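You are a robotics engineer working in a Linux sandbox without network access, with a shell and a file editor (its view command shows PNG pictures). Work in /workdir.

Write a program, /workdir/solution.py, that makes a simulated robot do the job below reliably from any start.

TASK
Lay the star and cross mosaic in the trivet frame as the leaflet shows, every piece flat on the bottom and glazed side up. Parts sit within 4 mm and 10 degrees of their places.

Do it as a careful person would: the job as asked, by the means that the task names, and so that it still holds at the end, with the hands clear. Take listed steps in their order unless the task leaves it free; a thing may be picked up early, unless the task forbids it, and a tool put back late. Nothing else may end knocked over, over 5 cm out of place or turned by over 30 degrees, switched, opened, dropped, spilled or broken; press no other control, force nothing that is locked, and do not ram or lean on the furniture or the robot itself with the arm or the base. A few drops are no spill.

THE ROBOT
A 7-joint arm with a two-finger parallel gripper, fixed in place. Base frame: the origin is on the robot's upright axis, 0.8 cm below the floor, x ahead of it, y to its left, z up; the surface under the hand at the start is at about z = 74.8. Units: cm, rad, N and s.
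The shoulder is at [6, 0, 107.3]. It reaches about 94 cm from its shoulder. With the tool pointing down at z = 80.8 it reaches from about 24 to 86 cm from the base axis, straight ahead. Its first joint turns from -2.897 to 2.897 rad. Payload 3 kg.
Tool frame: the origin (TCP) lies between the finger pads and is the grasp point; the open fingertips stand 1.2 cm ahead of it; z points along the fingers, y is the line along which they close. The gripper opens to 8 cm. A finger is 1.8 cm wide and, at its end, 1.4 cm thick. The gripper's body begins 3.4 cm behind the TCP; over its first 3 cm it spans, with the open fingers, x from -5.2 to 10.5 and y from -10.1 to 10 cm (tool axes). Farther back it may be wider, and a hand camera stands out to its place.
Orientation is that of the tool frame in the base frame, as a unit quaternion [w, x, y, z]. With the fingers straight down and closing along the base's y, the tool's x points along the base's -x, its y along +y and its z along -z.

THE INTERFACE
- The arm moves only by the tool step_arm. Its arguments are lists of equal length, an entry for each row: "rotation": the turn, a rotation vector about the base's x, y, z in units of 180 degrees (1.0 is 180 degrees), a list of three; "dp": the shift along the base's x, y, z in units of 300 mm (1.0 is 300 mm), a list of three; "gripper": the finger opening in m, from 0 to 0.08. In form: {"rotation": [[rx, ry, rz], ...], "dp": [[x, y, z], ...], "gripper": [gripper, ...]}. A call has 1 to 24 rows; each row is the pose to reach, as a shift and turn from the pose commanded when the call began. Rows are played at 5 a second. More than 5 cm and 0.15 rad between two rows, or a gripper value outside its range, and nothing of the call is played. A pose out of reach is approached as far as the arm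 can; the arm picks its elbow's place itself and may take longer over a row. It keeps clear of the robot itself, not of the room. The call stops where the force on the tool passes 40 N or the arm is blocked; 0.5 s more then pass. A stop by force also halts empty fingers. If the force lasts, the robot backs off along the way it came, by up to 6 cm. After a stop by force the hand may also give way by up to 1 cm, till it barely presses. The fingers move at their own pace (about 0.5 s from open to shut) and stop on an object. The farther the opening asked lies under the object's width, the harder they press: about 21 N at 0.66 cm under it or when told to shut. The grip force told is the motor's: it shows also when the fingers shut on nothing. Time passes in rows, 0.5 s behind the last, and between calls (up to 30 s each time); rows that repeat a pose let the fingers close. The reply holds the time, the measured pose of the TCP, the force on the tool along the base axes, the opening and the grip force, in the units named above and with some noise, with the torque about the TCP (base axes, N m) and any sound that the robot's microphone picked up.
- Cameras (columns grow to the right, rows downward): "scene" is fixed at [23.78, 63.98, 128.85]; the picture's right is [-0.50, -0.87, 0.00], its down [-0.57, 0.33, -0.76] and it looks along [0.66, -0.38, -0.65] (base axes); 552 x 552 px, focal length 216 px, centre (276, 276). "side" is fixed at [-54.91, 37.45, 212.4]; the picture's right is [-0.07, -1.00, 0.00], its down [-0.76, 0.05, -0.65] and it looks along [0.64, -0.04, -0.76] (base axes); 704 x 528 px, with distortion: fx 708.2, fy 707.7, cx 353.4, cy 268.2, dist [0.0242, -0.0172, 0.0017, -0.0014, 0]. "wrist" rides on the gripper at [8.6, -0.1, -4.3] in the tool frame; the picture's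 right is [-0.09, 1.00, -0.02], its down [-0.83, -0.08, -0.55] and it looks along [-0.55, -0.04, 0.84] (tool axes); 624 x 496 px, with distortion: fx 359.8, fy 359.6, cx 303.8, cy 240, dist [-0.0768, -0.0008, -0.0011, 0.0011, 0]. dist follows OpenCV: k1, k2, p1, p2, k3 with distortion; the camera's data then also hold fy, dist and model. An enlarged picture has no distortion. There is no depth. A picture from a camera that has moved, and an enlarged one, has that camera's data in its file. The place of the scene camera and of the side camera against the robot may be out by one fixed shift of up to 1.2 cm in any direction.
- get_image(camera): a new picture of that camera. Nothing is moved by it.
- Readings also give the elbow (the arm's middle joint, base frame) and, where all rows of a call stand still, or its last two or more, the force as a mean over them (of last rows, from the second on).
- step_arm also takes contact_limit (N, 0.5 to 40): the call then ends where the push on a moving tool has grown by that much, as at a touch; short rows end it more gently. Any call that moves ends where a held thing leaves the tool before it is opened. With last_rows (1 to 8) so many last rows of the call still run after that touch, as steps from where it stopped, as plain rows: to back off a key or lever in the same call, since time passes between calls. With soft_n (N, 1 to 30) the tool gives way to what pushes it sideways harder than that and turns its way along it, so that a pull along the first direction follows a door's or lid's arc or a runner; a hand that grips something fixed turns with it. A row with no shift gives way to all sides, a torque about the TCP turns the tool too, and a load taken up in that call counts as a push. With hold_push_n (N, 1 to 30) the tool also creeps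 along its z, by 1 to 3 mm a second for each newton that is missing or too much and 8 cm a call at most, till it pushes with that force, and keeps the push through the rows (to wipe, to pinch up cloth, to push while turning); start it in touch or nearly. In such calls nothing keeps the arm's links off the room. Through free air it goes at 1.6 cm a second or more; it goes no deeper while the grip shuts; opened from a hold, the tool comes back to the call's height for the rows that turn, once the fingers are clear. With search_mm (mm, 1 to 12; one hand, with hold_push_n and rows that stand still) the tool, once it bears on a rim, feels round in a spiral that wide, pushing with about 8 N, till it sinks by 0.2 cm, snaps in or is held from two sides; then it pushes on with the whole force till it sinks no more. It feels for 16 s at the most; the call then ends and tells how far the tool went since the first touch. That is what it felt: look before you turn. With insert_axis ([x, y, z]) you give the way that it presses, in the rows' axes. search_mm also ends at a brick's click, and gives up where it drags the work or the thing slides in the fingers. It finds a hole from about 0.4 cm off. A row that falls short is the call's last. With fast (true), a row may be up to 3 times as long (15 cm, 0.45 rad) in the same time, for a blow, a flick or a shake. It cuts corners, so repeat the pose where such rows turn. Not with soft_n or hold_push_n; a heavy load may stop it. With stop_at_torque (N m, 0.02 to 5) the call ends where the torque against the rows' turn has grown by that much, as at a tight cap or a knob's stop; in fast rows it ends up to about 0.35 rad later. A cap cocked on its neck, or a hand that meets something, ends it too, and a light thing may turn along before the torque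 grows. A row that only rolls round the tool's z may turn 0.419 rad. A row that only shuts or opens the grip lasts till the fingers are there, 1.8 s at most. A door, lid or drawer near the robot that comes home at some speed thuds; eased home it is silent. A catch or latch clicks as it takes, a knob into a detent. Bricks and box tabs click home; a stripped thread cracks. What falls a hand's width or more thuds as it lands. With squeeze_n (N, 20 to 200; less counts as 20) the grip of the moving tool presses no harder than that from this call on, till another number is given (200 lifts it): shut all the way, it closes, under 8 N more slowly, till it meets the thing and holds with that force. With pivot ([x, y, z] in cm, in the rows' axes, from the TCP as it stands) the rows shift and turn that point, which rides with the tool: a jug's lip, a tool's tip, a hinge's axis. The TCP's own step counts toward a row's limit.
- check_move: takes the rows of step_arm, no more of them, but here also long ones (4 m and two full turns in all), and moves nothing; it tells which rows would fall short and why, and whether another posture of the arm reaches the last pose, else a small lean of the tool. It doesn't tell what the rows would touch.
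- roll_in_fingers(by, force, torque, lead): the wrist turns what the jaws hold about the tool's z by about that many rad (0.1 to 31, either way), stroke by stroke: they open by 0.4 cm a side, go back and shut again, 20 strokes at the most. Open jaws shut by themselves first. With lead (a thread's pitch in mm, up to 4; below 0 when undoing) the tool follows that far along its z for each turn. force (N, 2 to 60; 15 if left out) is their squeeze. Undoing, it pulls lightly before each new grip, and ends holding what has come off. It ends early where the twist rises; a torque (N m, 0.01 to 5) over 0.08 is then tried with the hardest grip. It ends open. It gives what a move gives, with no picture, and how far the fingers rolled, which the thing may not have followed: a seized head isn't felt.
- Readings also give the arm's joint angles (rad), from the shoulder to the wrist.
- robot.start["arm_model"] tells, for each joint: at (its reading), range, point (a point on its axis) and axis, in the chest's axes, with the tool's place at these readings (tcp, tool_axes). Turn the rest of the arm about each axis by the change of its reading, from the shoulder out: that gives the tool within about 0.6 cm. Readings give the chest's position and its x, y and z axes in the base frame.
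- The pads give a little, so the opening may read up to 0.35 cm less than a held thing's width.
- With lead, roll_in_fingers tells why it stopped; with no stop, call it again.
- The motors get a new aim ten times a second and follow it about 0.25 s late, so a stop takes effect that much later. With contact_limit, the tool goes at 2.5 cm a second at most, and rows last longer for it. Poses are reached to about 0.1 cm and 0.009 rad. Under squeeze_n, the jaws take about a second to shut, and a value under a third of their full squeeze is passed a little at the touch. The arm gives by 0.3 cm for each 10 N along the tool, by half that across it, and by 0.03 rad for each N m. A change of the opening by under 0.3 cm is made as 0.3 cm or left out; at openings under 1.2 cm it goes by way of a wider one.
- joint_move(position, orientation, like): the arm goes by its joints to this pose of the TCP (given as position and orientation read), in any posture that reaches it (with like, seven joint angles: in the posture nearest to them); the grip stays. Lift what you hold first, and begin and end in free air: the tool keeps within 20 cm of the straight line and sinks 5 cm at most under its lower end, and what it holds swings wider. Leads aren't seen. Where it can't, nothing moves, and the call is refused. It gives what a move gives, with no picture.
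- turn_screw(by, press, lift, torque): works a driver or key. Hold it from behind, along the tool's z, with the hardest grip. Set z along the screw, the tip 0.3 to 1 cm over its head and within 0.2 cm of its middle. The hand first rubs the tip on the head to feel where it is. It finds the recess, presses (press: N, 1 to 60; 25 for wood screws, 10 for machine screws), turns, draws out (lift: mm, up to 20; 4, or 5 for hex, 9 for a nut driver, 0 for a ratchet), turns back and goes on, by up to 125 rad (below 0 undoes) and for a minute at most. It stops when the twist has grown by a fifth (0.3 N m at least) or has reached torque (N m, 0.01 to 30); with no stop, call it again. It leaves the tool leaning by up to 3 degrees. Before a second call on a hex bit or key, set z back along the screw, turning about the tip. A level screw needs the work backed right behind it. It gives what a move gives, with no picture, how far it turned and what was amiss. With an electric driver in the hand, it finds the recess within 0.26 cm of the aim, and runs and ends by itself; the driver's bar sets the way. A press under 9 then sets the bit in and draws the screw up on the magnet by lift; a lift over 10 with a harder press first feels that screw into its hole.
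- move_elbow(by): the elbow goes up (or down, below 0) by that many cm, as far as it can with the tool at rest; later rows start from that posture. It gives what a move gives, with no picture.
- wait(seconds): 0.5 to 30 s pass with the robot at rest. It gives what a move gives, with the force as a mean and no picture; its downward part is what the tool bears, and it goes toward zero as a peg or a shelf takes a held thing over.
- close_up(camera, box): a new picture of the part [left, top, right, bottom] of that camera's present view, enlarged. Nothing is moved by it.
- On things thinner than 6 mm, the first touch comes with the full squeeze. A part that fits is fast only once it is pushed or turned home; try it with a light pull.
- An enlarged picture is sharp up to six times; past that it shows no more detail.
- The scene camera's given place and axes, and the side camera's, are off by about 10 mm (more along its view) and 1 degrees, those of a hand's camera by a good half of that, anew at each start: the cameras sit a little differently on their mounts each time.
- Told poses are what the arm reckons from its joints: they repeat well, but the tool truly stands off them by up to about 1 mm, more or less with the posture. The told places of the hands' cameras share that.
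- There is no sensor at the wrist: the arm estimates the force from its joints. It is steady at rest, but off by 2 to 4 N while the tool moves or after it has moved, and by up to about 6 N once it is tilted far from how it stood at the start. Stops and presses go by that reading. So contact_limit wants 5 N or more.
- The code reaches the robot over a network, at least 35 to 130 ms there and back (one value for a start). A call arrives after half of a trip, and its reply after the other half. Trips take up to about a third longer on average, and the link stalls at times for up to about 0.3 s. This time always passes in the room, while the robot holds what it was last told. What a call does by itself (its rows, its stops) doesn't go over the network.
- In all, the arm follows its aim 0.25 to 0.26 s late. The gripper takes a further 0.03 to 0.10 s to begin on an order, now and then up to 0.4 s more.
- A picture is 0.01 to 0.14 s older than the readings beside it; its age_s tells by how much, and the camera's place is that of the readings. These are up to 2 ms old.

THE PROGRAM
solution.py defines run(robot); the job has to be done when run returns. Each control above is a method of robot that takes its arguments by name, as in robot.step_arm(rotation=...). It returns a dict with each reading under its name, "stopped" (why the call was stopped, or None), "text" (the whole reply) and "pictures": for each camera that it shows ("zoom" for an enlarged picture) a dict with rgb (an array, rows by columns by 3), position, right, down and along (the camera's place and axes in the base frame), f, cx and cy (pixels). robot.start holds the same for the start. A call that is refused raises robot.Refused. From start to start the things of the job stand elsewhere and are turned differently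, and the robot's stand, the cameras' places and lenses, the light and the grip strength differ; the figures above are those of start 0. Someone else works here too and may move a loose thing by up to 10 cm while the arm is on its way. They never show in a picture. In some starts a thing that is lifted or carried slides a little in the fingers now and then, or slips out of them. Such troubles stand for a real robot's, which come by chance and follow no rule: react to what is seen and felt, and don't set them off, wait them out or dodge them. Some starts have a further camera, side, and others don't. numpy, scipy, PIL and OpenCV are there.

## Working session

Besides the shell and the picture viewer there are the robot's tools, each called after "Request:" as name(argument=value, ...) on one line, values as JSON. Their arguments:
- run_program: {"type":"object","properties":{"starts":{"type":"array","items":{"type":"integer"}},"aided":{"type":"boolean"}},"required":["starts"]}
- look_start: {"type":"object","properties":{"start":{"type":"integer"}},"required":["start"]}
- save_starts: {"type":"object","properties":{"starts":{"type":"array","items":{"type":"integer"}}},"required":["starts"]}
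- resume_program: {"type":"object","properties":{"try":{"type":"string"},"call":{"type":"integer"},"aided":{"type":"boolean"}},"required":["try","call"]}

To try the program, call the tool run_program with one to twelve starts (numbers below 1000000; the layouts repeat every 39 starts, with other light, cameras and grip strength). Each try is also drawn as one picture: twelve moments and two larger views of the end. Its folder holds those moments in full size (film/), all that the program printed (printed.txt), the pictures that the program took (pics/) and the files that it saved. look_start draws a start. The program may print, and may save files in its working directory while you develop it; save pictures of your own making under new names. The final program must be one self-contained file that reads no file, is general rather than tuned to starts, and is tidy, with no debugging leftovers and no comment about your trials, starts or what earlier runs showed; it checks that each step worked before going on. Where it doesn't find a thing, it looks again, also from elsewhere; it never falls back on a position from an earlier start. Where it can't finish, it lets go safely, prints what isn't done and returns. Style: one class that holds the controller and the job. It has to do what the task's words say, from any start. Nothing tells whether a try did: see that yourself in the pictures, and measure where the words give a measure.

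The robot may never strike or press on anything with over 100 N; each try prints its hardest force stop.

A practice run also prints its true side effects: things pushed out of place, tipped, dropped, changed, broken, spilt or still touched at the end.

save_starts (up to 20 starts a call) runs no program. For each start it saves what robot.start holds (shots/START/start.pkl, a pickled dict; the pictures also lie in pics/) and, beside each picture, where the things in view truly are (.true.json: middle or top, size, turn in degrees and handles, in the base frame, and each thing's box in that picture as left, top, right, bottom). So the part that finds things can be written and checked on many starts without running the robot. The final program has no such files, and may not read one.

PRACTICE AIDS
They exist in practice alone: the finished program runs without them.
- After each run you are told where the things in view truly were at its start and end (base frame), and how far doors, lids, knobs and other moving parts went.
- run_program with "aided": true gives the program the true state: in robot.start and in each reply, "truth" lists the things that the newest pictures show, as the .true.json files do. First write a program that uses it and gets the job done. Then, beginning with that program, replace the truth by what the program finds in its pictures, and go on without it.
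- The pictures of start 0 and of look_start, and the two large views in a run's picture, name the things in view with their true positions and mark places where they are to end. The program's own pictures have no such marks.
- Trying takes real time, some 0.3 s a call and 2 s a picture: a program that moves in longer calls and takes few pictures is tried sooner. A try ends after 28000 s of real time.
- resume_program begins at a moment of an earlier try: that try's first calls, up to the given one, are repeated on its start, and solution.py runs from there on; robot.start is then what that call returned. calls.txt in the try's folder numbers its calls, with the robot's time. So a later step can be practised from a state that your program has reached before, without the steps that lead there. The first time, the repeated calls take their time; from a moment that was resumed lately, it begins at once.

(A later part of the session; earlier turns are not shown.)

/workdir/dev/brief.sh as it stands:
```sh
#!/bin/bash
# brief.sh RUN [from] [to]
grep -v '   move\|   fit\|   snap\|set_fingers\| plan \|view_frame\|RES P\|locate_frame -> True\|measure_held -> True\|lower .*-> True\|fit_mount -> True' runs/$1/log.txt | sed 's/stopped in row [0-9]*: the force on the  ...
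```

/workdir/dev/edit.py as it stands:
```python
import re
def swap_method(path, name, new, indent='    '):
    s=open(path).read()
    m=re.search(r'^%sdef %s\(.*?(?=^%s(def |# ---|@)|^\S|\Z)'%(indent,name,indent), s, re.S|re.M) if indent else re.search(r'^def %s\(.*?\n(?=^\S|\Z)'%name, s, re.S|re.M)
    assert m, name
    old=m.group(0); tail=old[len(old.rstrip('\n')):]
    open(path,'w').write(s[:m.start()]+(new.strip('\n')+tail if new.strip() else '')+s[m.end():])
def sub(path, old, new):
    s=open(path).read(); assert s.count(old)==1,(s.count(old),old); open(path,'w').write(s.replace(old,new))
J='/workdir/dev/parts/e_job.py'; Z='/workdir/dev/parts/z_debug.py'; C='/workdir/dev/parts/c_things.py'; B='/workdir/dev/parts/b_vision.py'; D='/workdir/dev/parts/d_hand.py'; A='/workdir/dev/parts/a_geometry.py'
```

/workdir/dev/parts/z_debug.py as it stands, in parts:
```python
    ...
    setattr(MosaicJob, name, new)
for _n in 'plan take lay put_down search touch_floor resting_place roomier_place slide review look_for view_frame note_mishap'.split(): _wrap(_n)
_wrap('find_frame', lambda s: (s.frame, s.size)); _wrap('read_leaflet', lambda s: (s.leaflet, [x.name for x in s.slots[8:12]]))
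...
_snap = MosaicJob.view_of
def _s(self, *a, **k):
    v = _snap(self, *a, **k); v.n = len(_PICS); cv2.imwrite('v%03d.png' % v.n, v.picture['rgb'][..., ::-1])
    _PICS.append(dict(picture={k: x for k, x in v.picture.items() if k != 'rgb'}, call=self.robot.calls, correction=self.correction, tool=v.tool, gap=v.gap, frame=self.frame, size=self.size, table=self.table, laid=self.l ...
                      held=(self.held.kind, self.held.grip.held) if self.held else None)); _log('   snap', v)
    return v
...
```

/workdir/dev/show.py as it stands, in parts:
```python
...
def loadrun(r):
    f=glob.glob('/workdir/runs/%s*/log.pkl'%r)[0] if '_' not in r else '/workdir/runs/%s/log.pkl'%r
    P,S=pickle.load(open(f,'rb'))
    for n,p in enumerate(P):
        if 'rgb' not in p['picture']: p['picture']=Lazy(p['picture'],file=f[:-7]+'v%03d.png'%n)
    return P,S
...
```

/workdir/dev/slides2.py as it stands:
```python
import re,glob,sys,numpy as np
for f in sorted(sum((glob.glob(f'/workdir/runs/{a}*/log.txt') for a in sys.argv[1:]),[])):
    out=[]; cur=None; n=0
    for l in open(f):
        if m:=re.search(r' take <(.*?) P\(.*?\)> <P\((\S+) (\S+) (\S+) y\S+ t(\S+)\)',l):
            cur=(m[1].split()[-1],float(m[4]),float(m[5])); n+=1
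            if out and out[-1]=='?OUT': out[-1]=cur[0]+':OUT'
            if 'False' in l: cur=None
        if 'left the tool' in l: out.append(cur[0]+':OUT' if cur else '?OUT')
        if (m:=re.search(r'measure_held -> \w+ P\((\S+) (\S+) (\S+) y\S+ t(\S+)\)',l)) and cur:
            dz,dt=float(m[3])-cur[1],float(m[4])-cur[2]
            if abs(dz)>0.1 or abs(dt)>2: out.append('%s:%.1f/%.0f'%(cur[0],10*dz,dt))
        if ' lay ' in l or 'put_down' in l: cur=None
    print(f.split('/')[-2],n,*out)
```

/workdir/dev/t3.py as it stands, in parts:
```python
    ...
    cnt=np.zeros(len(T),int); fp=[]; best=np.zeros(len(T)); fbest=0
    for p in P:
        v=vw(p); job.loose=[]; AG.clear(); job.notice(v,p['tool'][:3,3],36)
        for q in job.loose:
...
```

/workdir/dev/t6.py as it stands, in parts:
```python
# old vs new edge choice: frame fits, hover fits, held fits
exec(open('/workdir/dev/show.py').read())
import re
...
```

View /workdir/dev/m.png

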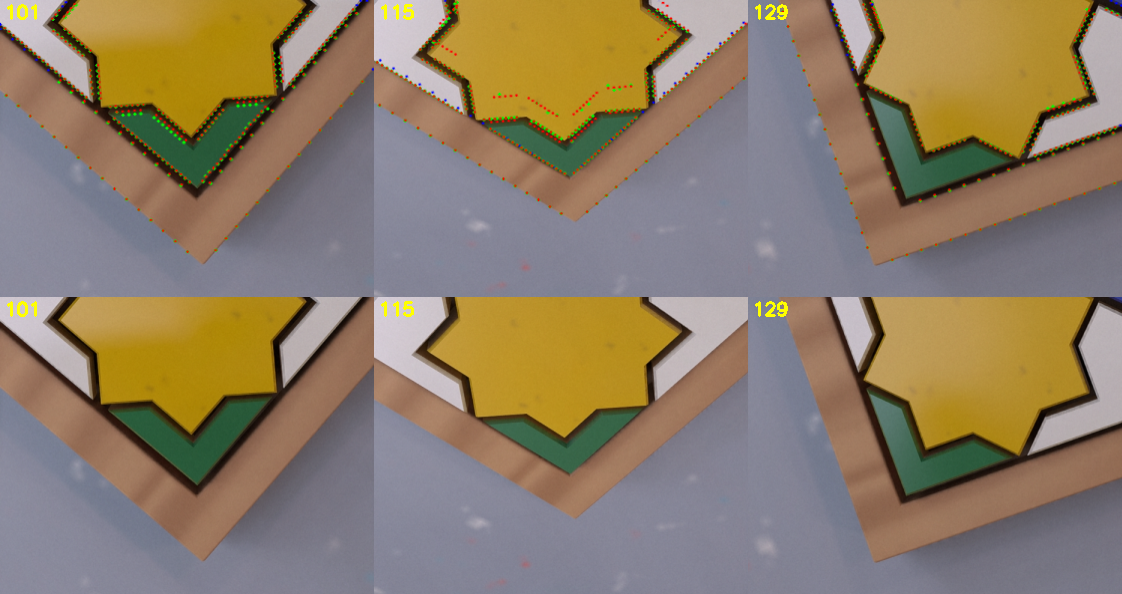

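```bash
cd /workdir && grep -c "call=self.robot.calls" dev/parts/z_debug.py; python3 - <<'E'
exec(open('dev/edit.py').read())
sub(Z,"v = _snap(self, *a, **k); v.n = len(_PICS)\n","v = _snap(self, *a, **k); v.n = len(_PICS); cv2.imwrite('v%03d.png' % v.n, v.picture['rgb'][..., ::-1])\n")
sub('dev/show.py',"glob.glob(f[:-7]+'pics/%03d_*.png'%p['call'])[0])","f[:-7]+'v%03d.png'%n)")
sub('dev/show.py',"    for p in P:\n        if 'rgb'","    for n,p in enumerate(P):\n        if 'rgb'")
E
grep -n 'get_image\|close_up' runs/020_start4/calls.txt | sed -n 36,56p | tr '\n' ';'; python3 -c "
import cv2,numpy as np,glob
fs=sorted(glob.glob('runs/020_start4/pics/*.png'))[3:]
print(len(fs),[f.split('/')[-1] for f in (fs[37],fs[41],fs[55])])
cv2.imwrite('dev/m.png',np.hstack([cv2.resize(cv2.imread(fs[i]),(500,397)) for i in (37,41,55)]))"
```

```text
1
146:146 195.4 s close_up;150:150 200.8 s get_image;166:166 226.3 s get_image;167:167 226.5 s close_up;168:168 226.7 s close_up;169:169 226.8 s close_up;170:170 226.9 s close_up;171:171 227.1 s close_up;172:172 227.2 s close_up;173:173 227.4 s close_up;174:174 227.5 s close_up;175:175 227.7 s close_up;176:176 227.8 s close_up;177:177 228.0 s close_up;178:178 228.2 s close_up;179:179 228.3 s close_up;182:182 231.4 s get_image;183:183 231.6 s close_up;184:184 231.8 s close_up;185:185 232.1 s close_up;186:186 232.4 s close_up;252 ['195_wrist.png', '199_zoom.png', '215_zoom.png']
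```

View /workdir/dev/m.png

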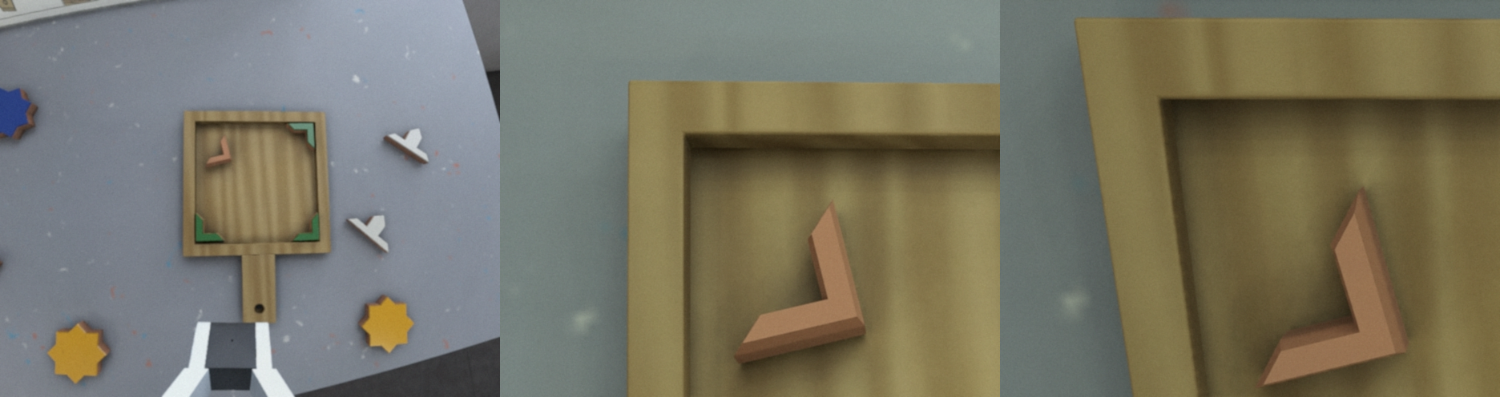

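```bash
cd /workdir && for s in 0 2 9 10 11 13 14 33 36; do echo "== $s"; W=400 dev/brief.sh 020_start$s 6 | awk '{ if ($3=="!!") { if ($4=="INJECT") printf "\n  %s INJECT %s %s %s: ", $1,$5,$6,$NF; else printf "STOP " } else if ($3=="take"||$3=="lay"||$3=="lower") printf "%s%s ", $3, ($0 ~ /-> True/ ? "" : "-F"); else if ($3!="notice_tumbled" && $3!="resting_place") printf "%s ", $3 }' | sed 's/take lay /. /g'; echo; done; python3 dev/slides2.py 020
```

```text
== 0
. . . . slide take 
  255.3 INJECT edge n 0.09: review look_for slide . take 
  332.4 INJECT edge n 2.77: review look_for take STOP lay . . . . take 
  519.9 INJECT yellow star 3.72: review look_for . . review SCORE 
== 2
. . slide . roomier_place slide look_for take-F look_for roomier_place slide look_for take put_down look_for take 
  303.1 INJECT corner n 7.68: review look_for . . . . . . . take 
  563.5 INJECT yellow star 0.55: review look_for slide slide slide take 
  637.5 INJECT yellow star 3.80: inspect review look_for . . review SCORE 
== 9
. . slide . slide . take STOP lay take 
  303.3 INJECT edge n 5.45: review look_for take STOP lay take 
  388.3 INJECT edge n 3.87: review look_for roomier_place slide review look_for . roomier_place STOP slide review look_for STOP note_mishap take-F review look_for . . . . . take 
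  795.9 INJECT cross n 1.67: review look_for . review SCORE 
== 10
STOP touch_floor survey . STOP slide slide . slide . take 
  282.5 INJECT corner n 3.18: review look_for . take STOP lay . . take 
  478.9 INJECT edge n 4.09: review look_for . . inspect review . . . take 
  747.6 INJECT cross n 7.31: review look_for . review SCORE 
== 11
. slide . slide . slide . take 
  284.4 INJECT edge n 3.50: inspect note_mishap note_mishap review look_for take STOP put_down look_for review search . . take STOP lay . . . . take 
  622.3 INJECT yellow star 0.45: inspect note_mishap note_mishap review look_for slide slide inspect note_mishap note_mishap review search review search take 
  773.4 INJECT cross n 4.55: inspect review look_for . STOP slide inspect note_mishap note_mishap review review search review SCORE 
== 13
note_mishap take-F look_for . slide take 
  172.1 INJECT corner n 0.11: review look_for slide STOP slide slide slide take 
  247.6 INJECT corner n 5.80: inspect review look_for . . take STOP lay . . take STOP lower-F STOP lower-F STOP lower-F STOP lower-F note_mishap lay-F put_down inspect note_mishap note_mishap review look_for review search . . . . take 
  711.9 INJECT yellow star 3.68: review look_for . . . review SCORE 
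== 14
. STOP slide . . slide take 
  221.3 INJECT corner n 0.20: review look_for slide . . . . . take 
  440.5 INJECT blue star 0.85: review look_for . slide take 
  525.2 INJECT yellow star 3.94: review look_for . . . review SCORE 
== 33
take lay-F STOP put_down review look_for take lay-F STOP put_down review locate_frame look_for . . slide take lower-F locate_frame note_mishap lay-F STOP put_down review look_for . . slide take 
  431.1 INJECT edge n 0.76: review look_for slide . . take 
  550.3 INJECT edge n 0.15: review look_for slide . . take 
  717.4 INJECT yellow star 3.49: inspect review look_for . . . review SCORE 
== 36
. . slide take 
  182.9 INJECT corner n 2.28: review look_for . . . . . roomier_place slide look_for . take 
  458.5 INJECT blue star 8.94: review look_for . . take 
  552.0 INJECT yellow star 2.17: review look_for . slide . . review SCORE 
020_start0 15
020_start10 16 edge:-1.1/0 star:-1.1/0
020_start11 16
020_start13 18 corner:3.5/0
020_start14 15 star:1.1/1
020_start2 17
020_start33 17 corner:-10.3/26 corner:-9.9/25 corner:-9.7/25 corner:-9.3/18
020_start36 16 star:1.7/0
020_start4 4
020_start9 17 edge:-1.1/0 edge:-1.0/-0 cross:-1.2/0
```

```bash
cd /workdir && grep -v '   move' runs/020_start33/log.txt | grep -A9 'take <corner' | cut -c1-170 | grep -v 'plan\|set_fin' | head -64; echo; grep 'RES None' runs/020_start1[0134]/log.txt runs/020_start2/log.txt runs/020_start33/log.txt | cut -c1-190;  W=170 dev/brief.sh 020_start13 | grep -B2 -A12 -m1 'lower'
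```

```text
  95.9 c65 take <corner P(45.29 19.85 74.67 y14.2 t0.0)> <P(1.97 0.48 1.91 y-90.0 t0.0) 0.75 0.00> -> True
  99.9 c69    snap view17
  99.9 c69 measure_held -> True P(1.62 0.47 0.88 y-90.1 t25.8) 1.00 [0.87]
 101.4 c71    snap view18
 101.4 c71    fit frame [-0.07  1.16  0.07  0.    0.    0.05] [0.28] [0.77]
 101.4 c71 locate_frame -> True P(63.15 21.53 74.65 y-31.9 t0.0)
 101.4 c71 lay <corner P(-6.40 -6.40 0.80 y0.0 t0.0)> P(-6.40 -6.40 0.80 y0.0 t0.0) -> False
 101.4 c71 resting_place -> P(44.82 25.17 74.67 y-10.0 t0.0)
 107.5 c76    snap view19
 107.5 c76 measure_held -> True P(1.60 0.47 0.74 y-90.1 t29.3) 1.00 [0.99]
--
 144.6 c126 take <corner P(74.84 -16.06 74.67 y-43.6 t0.0)> <P(1.97 0.48 1.91 y-90.0 t0.0) 0.75 0.00> -> True
 151.8 c131    snap view51
 151.8 c131 measure_held -> True P(1.63 0.47 0.92 y-90.1 t24.7) 0.98 [0.87]
 153.2 c133    snap view52
 153.2 c133    fit frame [-0.24  0.56  0.05  0.    0.    0.03] [0.28] [0.8]
 153.2 c133 locate_frame -> True P(63.18 21.48 74.65 y-32.0 t0.0)
 153.2 c133 lay <corner P(-6.40 -6.40 0.80 y0.0 t0.0)> P(-6.40 -6.40 0.80 y0.0 t0.0) -> False
 153.2 c133 resting_place -> P(36.58 49.75 74.67 y-35.0 t0.0)
 160.0 c138    snap view53
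 160.0 c138 measure_held -> True P(1.62 0.47 0.97 y-90.3 t18.1) 0.99 [0.89]
--
 198.0 c188 take <corner P(44.82 25.20 74.67 y-12.6 t0.0)> <P(1.97 0.48 1.91 y-90.0 t0.0) 0.75 0.00> -> True
 201.6 c192    snap view85
 201.6 c192 measure_held -> True P(2.00 0.48 1.96 y-89.9 t0.2) 0.87 [0.85]
 203.1 c194    snap view86
 203.1 c194    fit frame [0.46 1.11 0.06 0.   0.   0.04] [0.28] [0.78]
 203.1 c194 locate_frame -> True P(63.19 21.49 74.64 y-31.9 t0.0)
 211.2 c201    snap view87
 211.2 c201    fit corner [ 0.01  0.    0.02  0.    0.   -0.  ] [0.74] [0.83]
 211.2 c201 lower S(55.67 20.85 77.43 y58.2 l0.2 r-0.0) 0.22 -> True off mm [ 0.54  0.63 -0.17]
--
 230.2 c215 take <corner P(52.34 51.87 74.67 y-12.3 t0.0)> <P(1.97 -0.48 1.91 y180.0 t0.0) 0.75 0.00> -> True
 237.2 c220    snap view91
 237.2 c220 measure_held -> True P(1.99 -0.49 1.83 y179.6 t1.1) 0.94 [0.94]
 238.6 c222    snap view92
 238.6 c222    fit frame [-0.91  0.03  0.3   0.    0.   -0.01] [0.5] [0.9]
 238.6 c222 locate_frame -> True P(63.10 21.50 74.68 y-32.2 t0.0)
 246.6 c229    snap view93
 246.6 c229    fit corner [-0.   -0.02  0.   -0.   -0.    0.  ] [0.61] [0.95]
 246.6 c229 lower S(65.78 14.42 77.36 y57.5 l1.1 r0.0) 0.34 -> True off mm [ 0.31  0.14 -0.03]
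--
 274.8 c252 take <corner P(36.51 49.71 74.67 y-38.4 t0.0)> <P(1.97 0.48 1.91 y-90.0 t0.0) 0.75 0.00> -> True
 281.2 c257    snap view99
 281.2 c257 measure_held -> True P(1.65 0.48 0.94 y-90.1 t24.6) 1.00 [0.89]
 282.7 c259    snap view100
 282.7 c259    fit frame [ 0.72 -0.32 -0.    0.    0.    0.03] [0.27] [0.83]
 282.7 c259 locate_frame -> True P(63.17 21.38 74.66 y-32.0 t0.0)
 290.1 c266    snap view101
 290.1 c266    fit corner [0. 0. 0. 0. 0. 0.] [0.02] [0.]
 290.1 c266 lower S(61.78 29.37 77.01 y-32.0 l24.6 r0.0) 0.85 -> False off mm [ 0.64 -0.41  1.21]
 295.9 c272    snap view102
--
 336.2 c328 take <corner P(49.28 33.34 74.67 y-111.9 t0.0)> <P(1.97 0.48 1.91 y-90.0 t0.0) 0.75 0.00> -> True
 339.7 c332    snap view136
 339.7 c332 measure_held -> True P(1.97 0.49 1.89 y-89.7 t0.3) 0.98 [0.89]
 341.3 c334    snap view137
 341.3 c334    fit frame [ 0.49 -0.46 -0.    0.    0.    0.03] [0.27] [0.81]
 341.3 c334 locate_frame -> True P(63.14 21.43 74.63 y-31.6 t0.0)
 349.1 c341    snap view138
 349.1 c341    fit corner [-0.    0.01  0.01 -0.    0.   -0.  ] [0.68] [0.86]
 349.1 c341 lower S(62.43 28.97 77.35 y-31.3 l0.3 r-0.1) 0.31 -> True off mm [0.29 0.11 0.44]
--
 365.3 c355 take <corner P(81.93 16.32 74.67 y-66.9 t0.0)> <P(1.97 -0.48 1.91 y180.0 t0.0) 0.75 0.00> -> True

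runs/020_start10/log.txt: 563.7 c466 inspect blue star 9 [view140] RES None dz 0.00 FIT [ 0.65 -4.11  0.    0.    0.   -0.03] [1.] [0.67] off 0
runs/020_start11/log.txt: 292.2 c240 inspect corner 3 [view51, view65] RES None dz 0.03 FIT [-0.51 -0.53 -0.35  0.16 -0.19 -0.04] [0.29 0.84] [1.   0.98] off 0
runs/020_start11/log.txt: 638.4 c549 inspect corner 3 [view154, view168] RES None dz 0.06 FIT [-0.43  3.39  0.09  0.02 -0.17  0.03] [0.13 0.76] [0.99 0.99] off 0
runs/020_start11/log.txt: 719.9 c603 inspect edge 7 [view190, view204] RES None dz 0.44 FIT [ 3.84  2.13  0.75 -1.7   0.03 -0.07] [1. 1.] [0.93 0.88] off 0
runs/020_start11/log.txt: 786.0 c686 inspect yellow star 10 [view250, view264] RES None dz 0.06 FIT [-0.43  4.03  0.43  0.06 -0.02 -0.07] [1. 1.] [0.6  0.57] off 0
runs/020_start11/log.txt: 852.1 c745 inspect corner 2 [view278, view292] RES None dz 0.35 FIT [ 1.63 -1.27 -1.79 -0.6  -0.17 -0.1 ] [0.02 0.76] [0.99 0.81] off 0
runs/020_start13/log.txt: 254.8 c229 inspect corner 1 [view67, view81] RES None dz 0.39 FIT [-2.3  -1.59 -3.53  0.25  0.14 -0.07] [1. 1.] [0.61 0.72] off 0
runs/020_start13/log.txt: 514.1 c469 inspect corner 1 [view135, view149] RES None dz 0.34 FIT [-2.11 -1.67 -3.14  0.25  0.11 -0.04] [1. 1.] [0.64 0.61] off 0
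runs/020_start2/log.txt: 651.6 c572 inspect edge 6 [view161, view175] RES None dz 0.73 FIT [ 2.7   0.09  1.86  0.14 -1.84 -0.86] [1. 1.] [0.3 0.2] off 0
runs/020_start33/log.txt: 730.7 c650 inspect corner 1 [view238, view252] RES None dz 0.08 FIT [ 0.6   0.72  0.38 -0.24 -0.16  0.02] [1. 1.] [0.21 0.03] off 0
 438.1 c388 take <edge P(45.61 62.66 74.18 y75.9)> <P(0.00 -1.57 1.88 y180.0) 2.93 0.50> -> True
 451.3 c399 !! STOP S(53.44 36.75 77.16 y148.8 l0.0 r-0.0) at S(53.51 36.79 77.40 y149.0 l-0.1 r-0.1) TOUCH [-0.70, 0.10, 1.60] []
 452.4 c400 lower S(53.46 36.77 76.77 y148.8 l0.0 r-0.0) 0.37 -> False off mm [0.6  0.22 2.55]
 465.2 c412 !! STOP S(53.48 36.79 77.09 y148.6 l0.1 r-0.0) at S(53.46 36.75 77.38 y148.5 l0.2 r0.1) TOUCH [-0.20, -1.00, 2.60] []
 466.2 c413 lower S(53.45 36.76 76.77 y148.6 l0.1 r-0.0) 0.37 -> False off mm [ 0.13 -0.2   2.49]
 478.4 c425 !! STOP S(53.46 36.81 77.15 y148.6 l0.2 r-0.1) at S(53.47 36.81 77.38 y148.5 l0.2 r0.1) TOUCH [0.00, 0.20, 2.30] []
 479.4 c426 lower S(53.44 36.77 76.77 y148.6 l0.2 r-0.1) 0.37 -> False off mm [0.36 0.31 2.51]
 491.8 c438 !! STOP S(53.49 36.80 77.15 y148.4 l0.3 r-0.1) at S(53.48 36.80 77.42 y148.5 l0.3 r-0.5) TOUCH [-2.10, 0.10, 1.90] []
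 492.9 c439 lower S(53.45 36.77 76.76 y148.4 l0.3 r-0.1) 0.37 -> False off mm [0.26 0.33 2.9 ]
 494.2 c440 note_mishap S(53.48 36.80 78.92 y148.5 l0.3 r-0.5) -> None
 494.2 c440 lay <edge P(0.00 6.40 0.80 y180.0)> P(0.00 6.40 0.80 y180.0) -> False
 494.2 c440 resting_place -> P(54.55 12.95 74.18 y150.0)
 507.5 c448 put_down -> None
 514.1 c469 inspect corner 1 [view135, view149] RES None dz 0.34 FIT [-2.11 -1.67 -3.14  0.25  0.11 -0.04] [1. 1.] [0.64 0.61] off 0
 514.1 c480 note_mishap S(42.85 35.69 91.69 y150.1 l-35.9 r0.2) -> None
```

```bash
cd /workdir && python3 dev/show.py 020_start33 4 0.6 17d 18d 85d 86 && cp dev/m.png dev/a.png && python3 dev/show.py 020_start13 4 0.6 67d 81 133d 135 && cp dev/m.png dev/b.png && python3 dev/show.py 020_start11 4 0.6 47d 51 190 250 && python3 -c "
import cv2,numpy as np
cv2.imwrite('dev/m2.png',np.vstack([cv2.imread('dev/%s.png'%x) for x in 'abm']))"; grep 'fit_mount\|touch_floor' runs/020_start33/log.txt runs/020_start13/log.txt | cut -c1-170; grep 'inspect corner 1' runs/020_start13/log.txt | cut -c1-170
```

```text
runs/020_start33/log.txt:  30.5 c21 fit_mount -> True 4 P(0.32 -0.34 1.98 y-0.6 t0.3) P(63.10 21.41 74.69 y-32.1 t0.0) 1.0183
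runs/020_start33/log.txt:  42.3 c26 touch_floor -> 75.48
runs/020_start33/log.txt:  44.1 c29 fit_mount -> True 5 P(0.34 -0.40 1.99 y-0.5 t0.2) P(63.10 21.42 74.67 y-32.1 t0.0) 1.0188
runs/020_start13/log.txt:  29.0 c19 fit_mount -> True 4 P(-0.00 0.26 -0.43 y0.1 t0.2) P(50.98 32.66 74.21 y-31.9 t0.0) 0.9932
runs/020_start13/log.txt:  41.1 c24 touch_floor -> 74.97
runs/020_start13/log.txt:  42.9 c27 fit_mount -> True 5 P(-0.04 0.26 -0.40 y-0.1 t0.3) P(50.98 32.67 74.18 y-31.7 t0.0) 0.9934
 179.4 c145 inspect corner 1 [view30, view44] RES P dz 0.36 FIT [-1.88 -1.9  -3.47 -0.04 -0.19  0.04] [1. 1.] [0.79 0.72] off 0.31
 193.2 c165 inspect corner 1 [view57] RES P dz 0.00 FIT [-0.15 -2.04  0.    0.    0.   -0.02] [1.] [0.74] off 0.46
 204.1 c174 inspect corner 1 [view59] RES P dz 0.00 FIT [-0.15 -2.3   0.    0.    0.   -0.02] [1.] [0.76] off 0.45
 214.6 c183 inspect corner 1 [view61] RES P dz 0.00 FIT [-0.1  -2.53  0.    0.    0.   -0.01] [1.] [0.75] off 0.43
 225.1 c192 inspect corner 1 [view63] RES P dz 0.00 FIT [-0.23 -2.31  0.    0.    0.   -0.05] [1.] [0.65] off 0.45
 254.8 c229 inspect corner 1 [view67, view81] RES None dz 0.39 FIT [-2.3  -1.59 -3.53  0.25  0.14 -0.07] [1. 1.] [0.61 0.72] off 0
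 514.1 c469 inspect corner 1 [view135, view149] RES None dz 0.34 FIT [-2.11 -1.67 -3.14  0.25  0.11 -0.04] [1. 1.] [0.64 0.61] off 0
 541.6 c507 inspect corner 1 [view165, view179] RES Pempty dz 0.35 FIT [-2.02  1.9  -3.17 -0.11 -0.04  0.01] [1. 1.] [0.65 0.59] off 0
 584.8 c547 inspect corner 1 [view196] RES P dz 0.00 FIT [ 0.29 -3.68  0.    0.    0.   -0.03] [1.] [0.98] off 0.05
 724.4 c665 inspect corner 1 [view218, view232] RES P dz 0.01 FIT [ 0.29  0.26  0.08  0.01  0.02 -0.  ] [1. 1.] [0.94 0.98] off 0.04
 859.5 c782 inspect corner 1 [view264, view278] RES P dz 0.02 FIT [ 0.33  4.15  0.02 -0.08 -0.01  0.02] [1. 1.] [0.92 0.96] off 0.04
```

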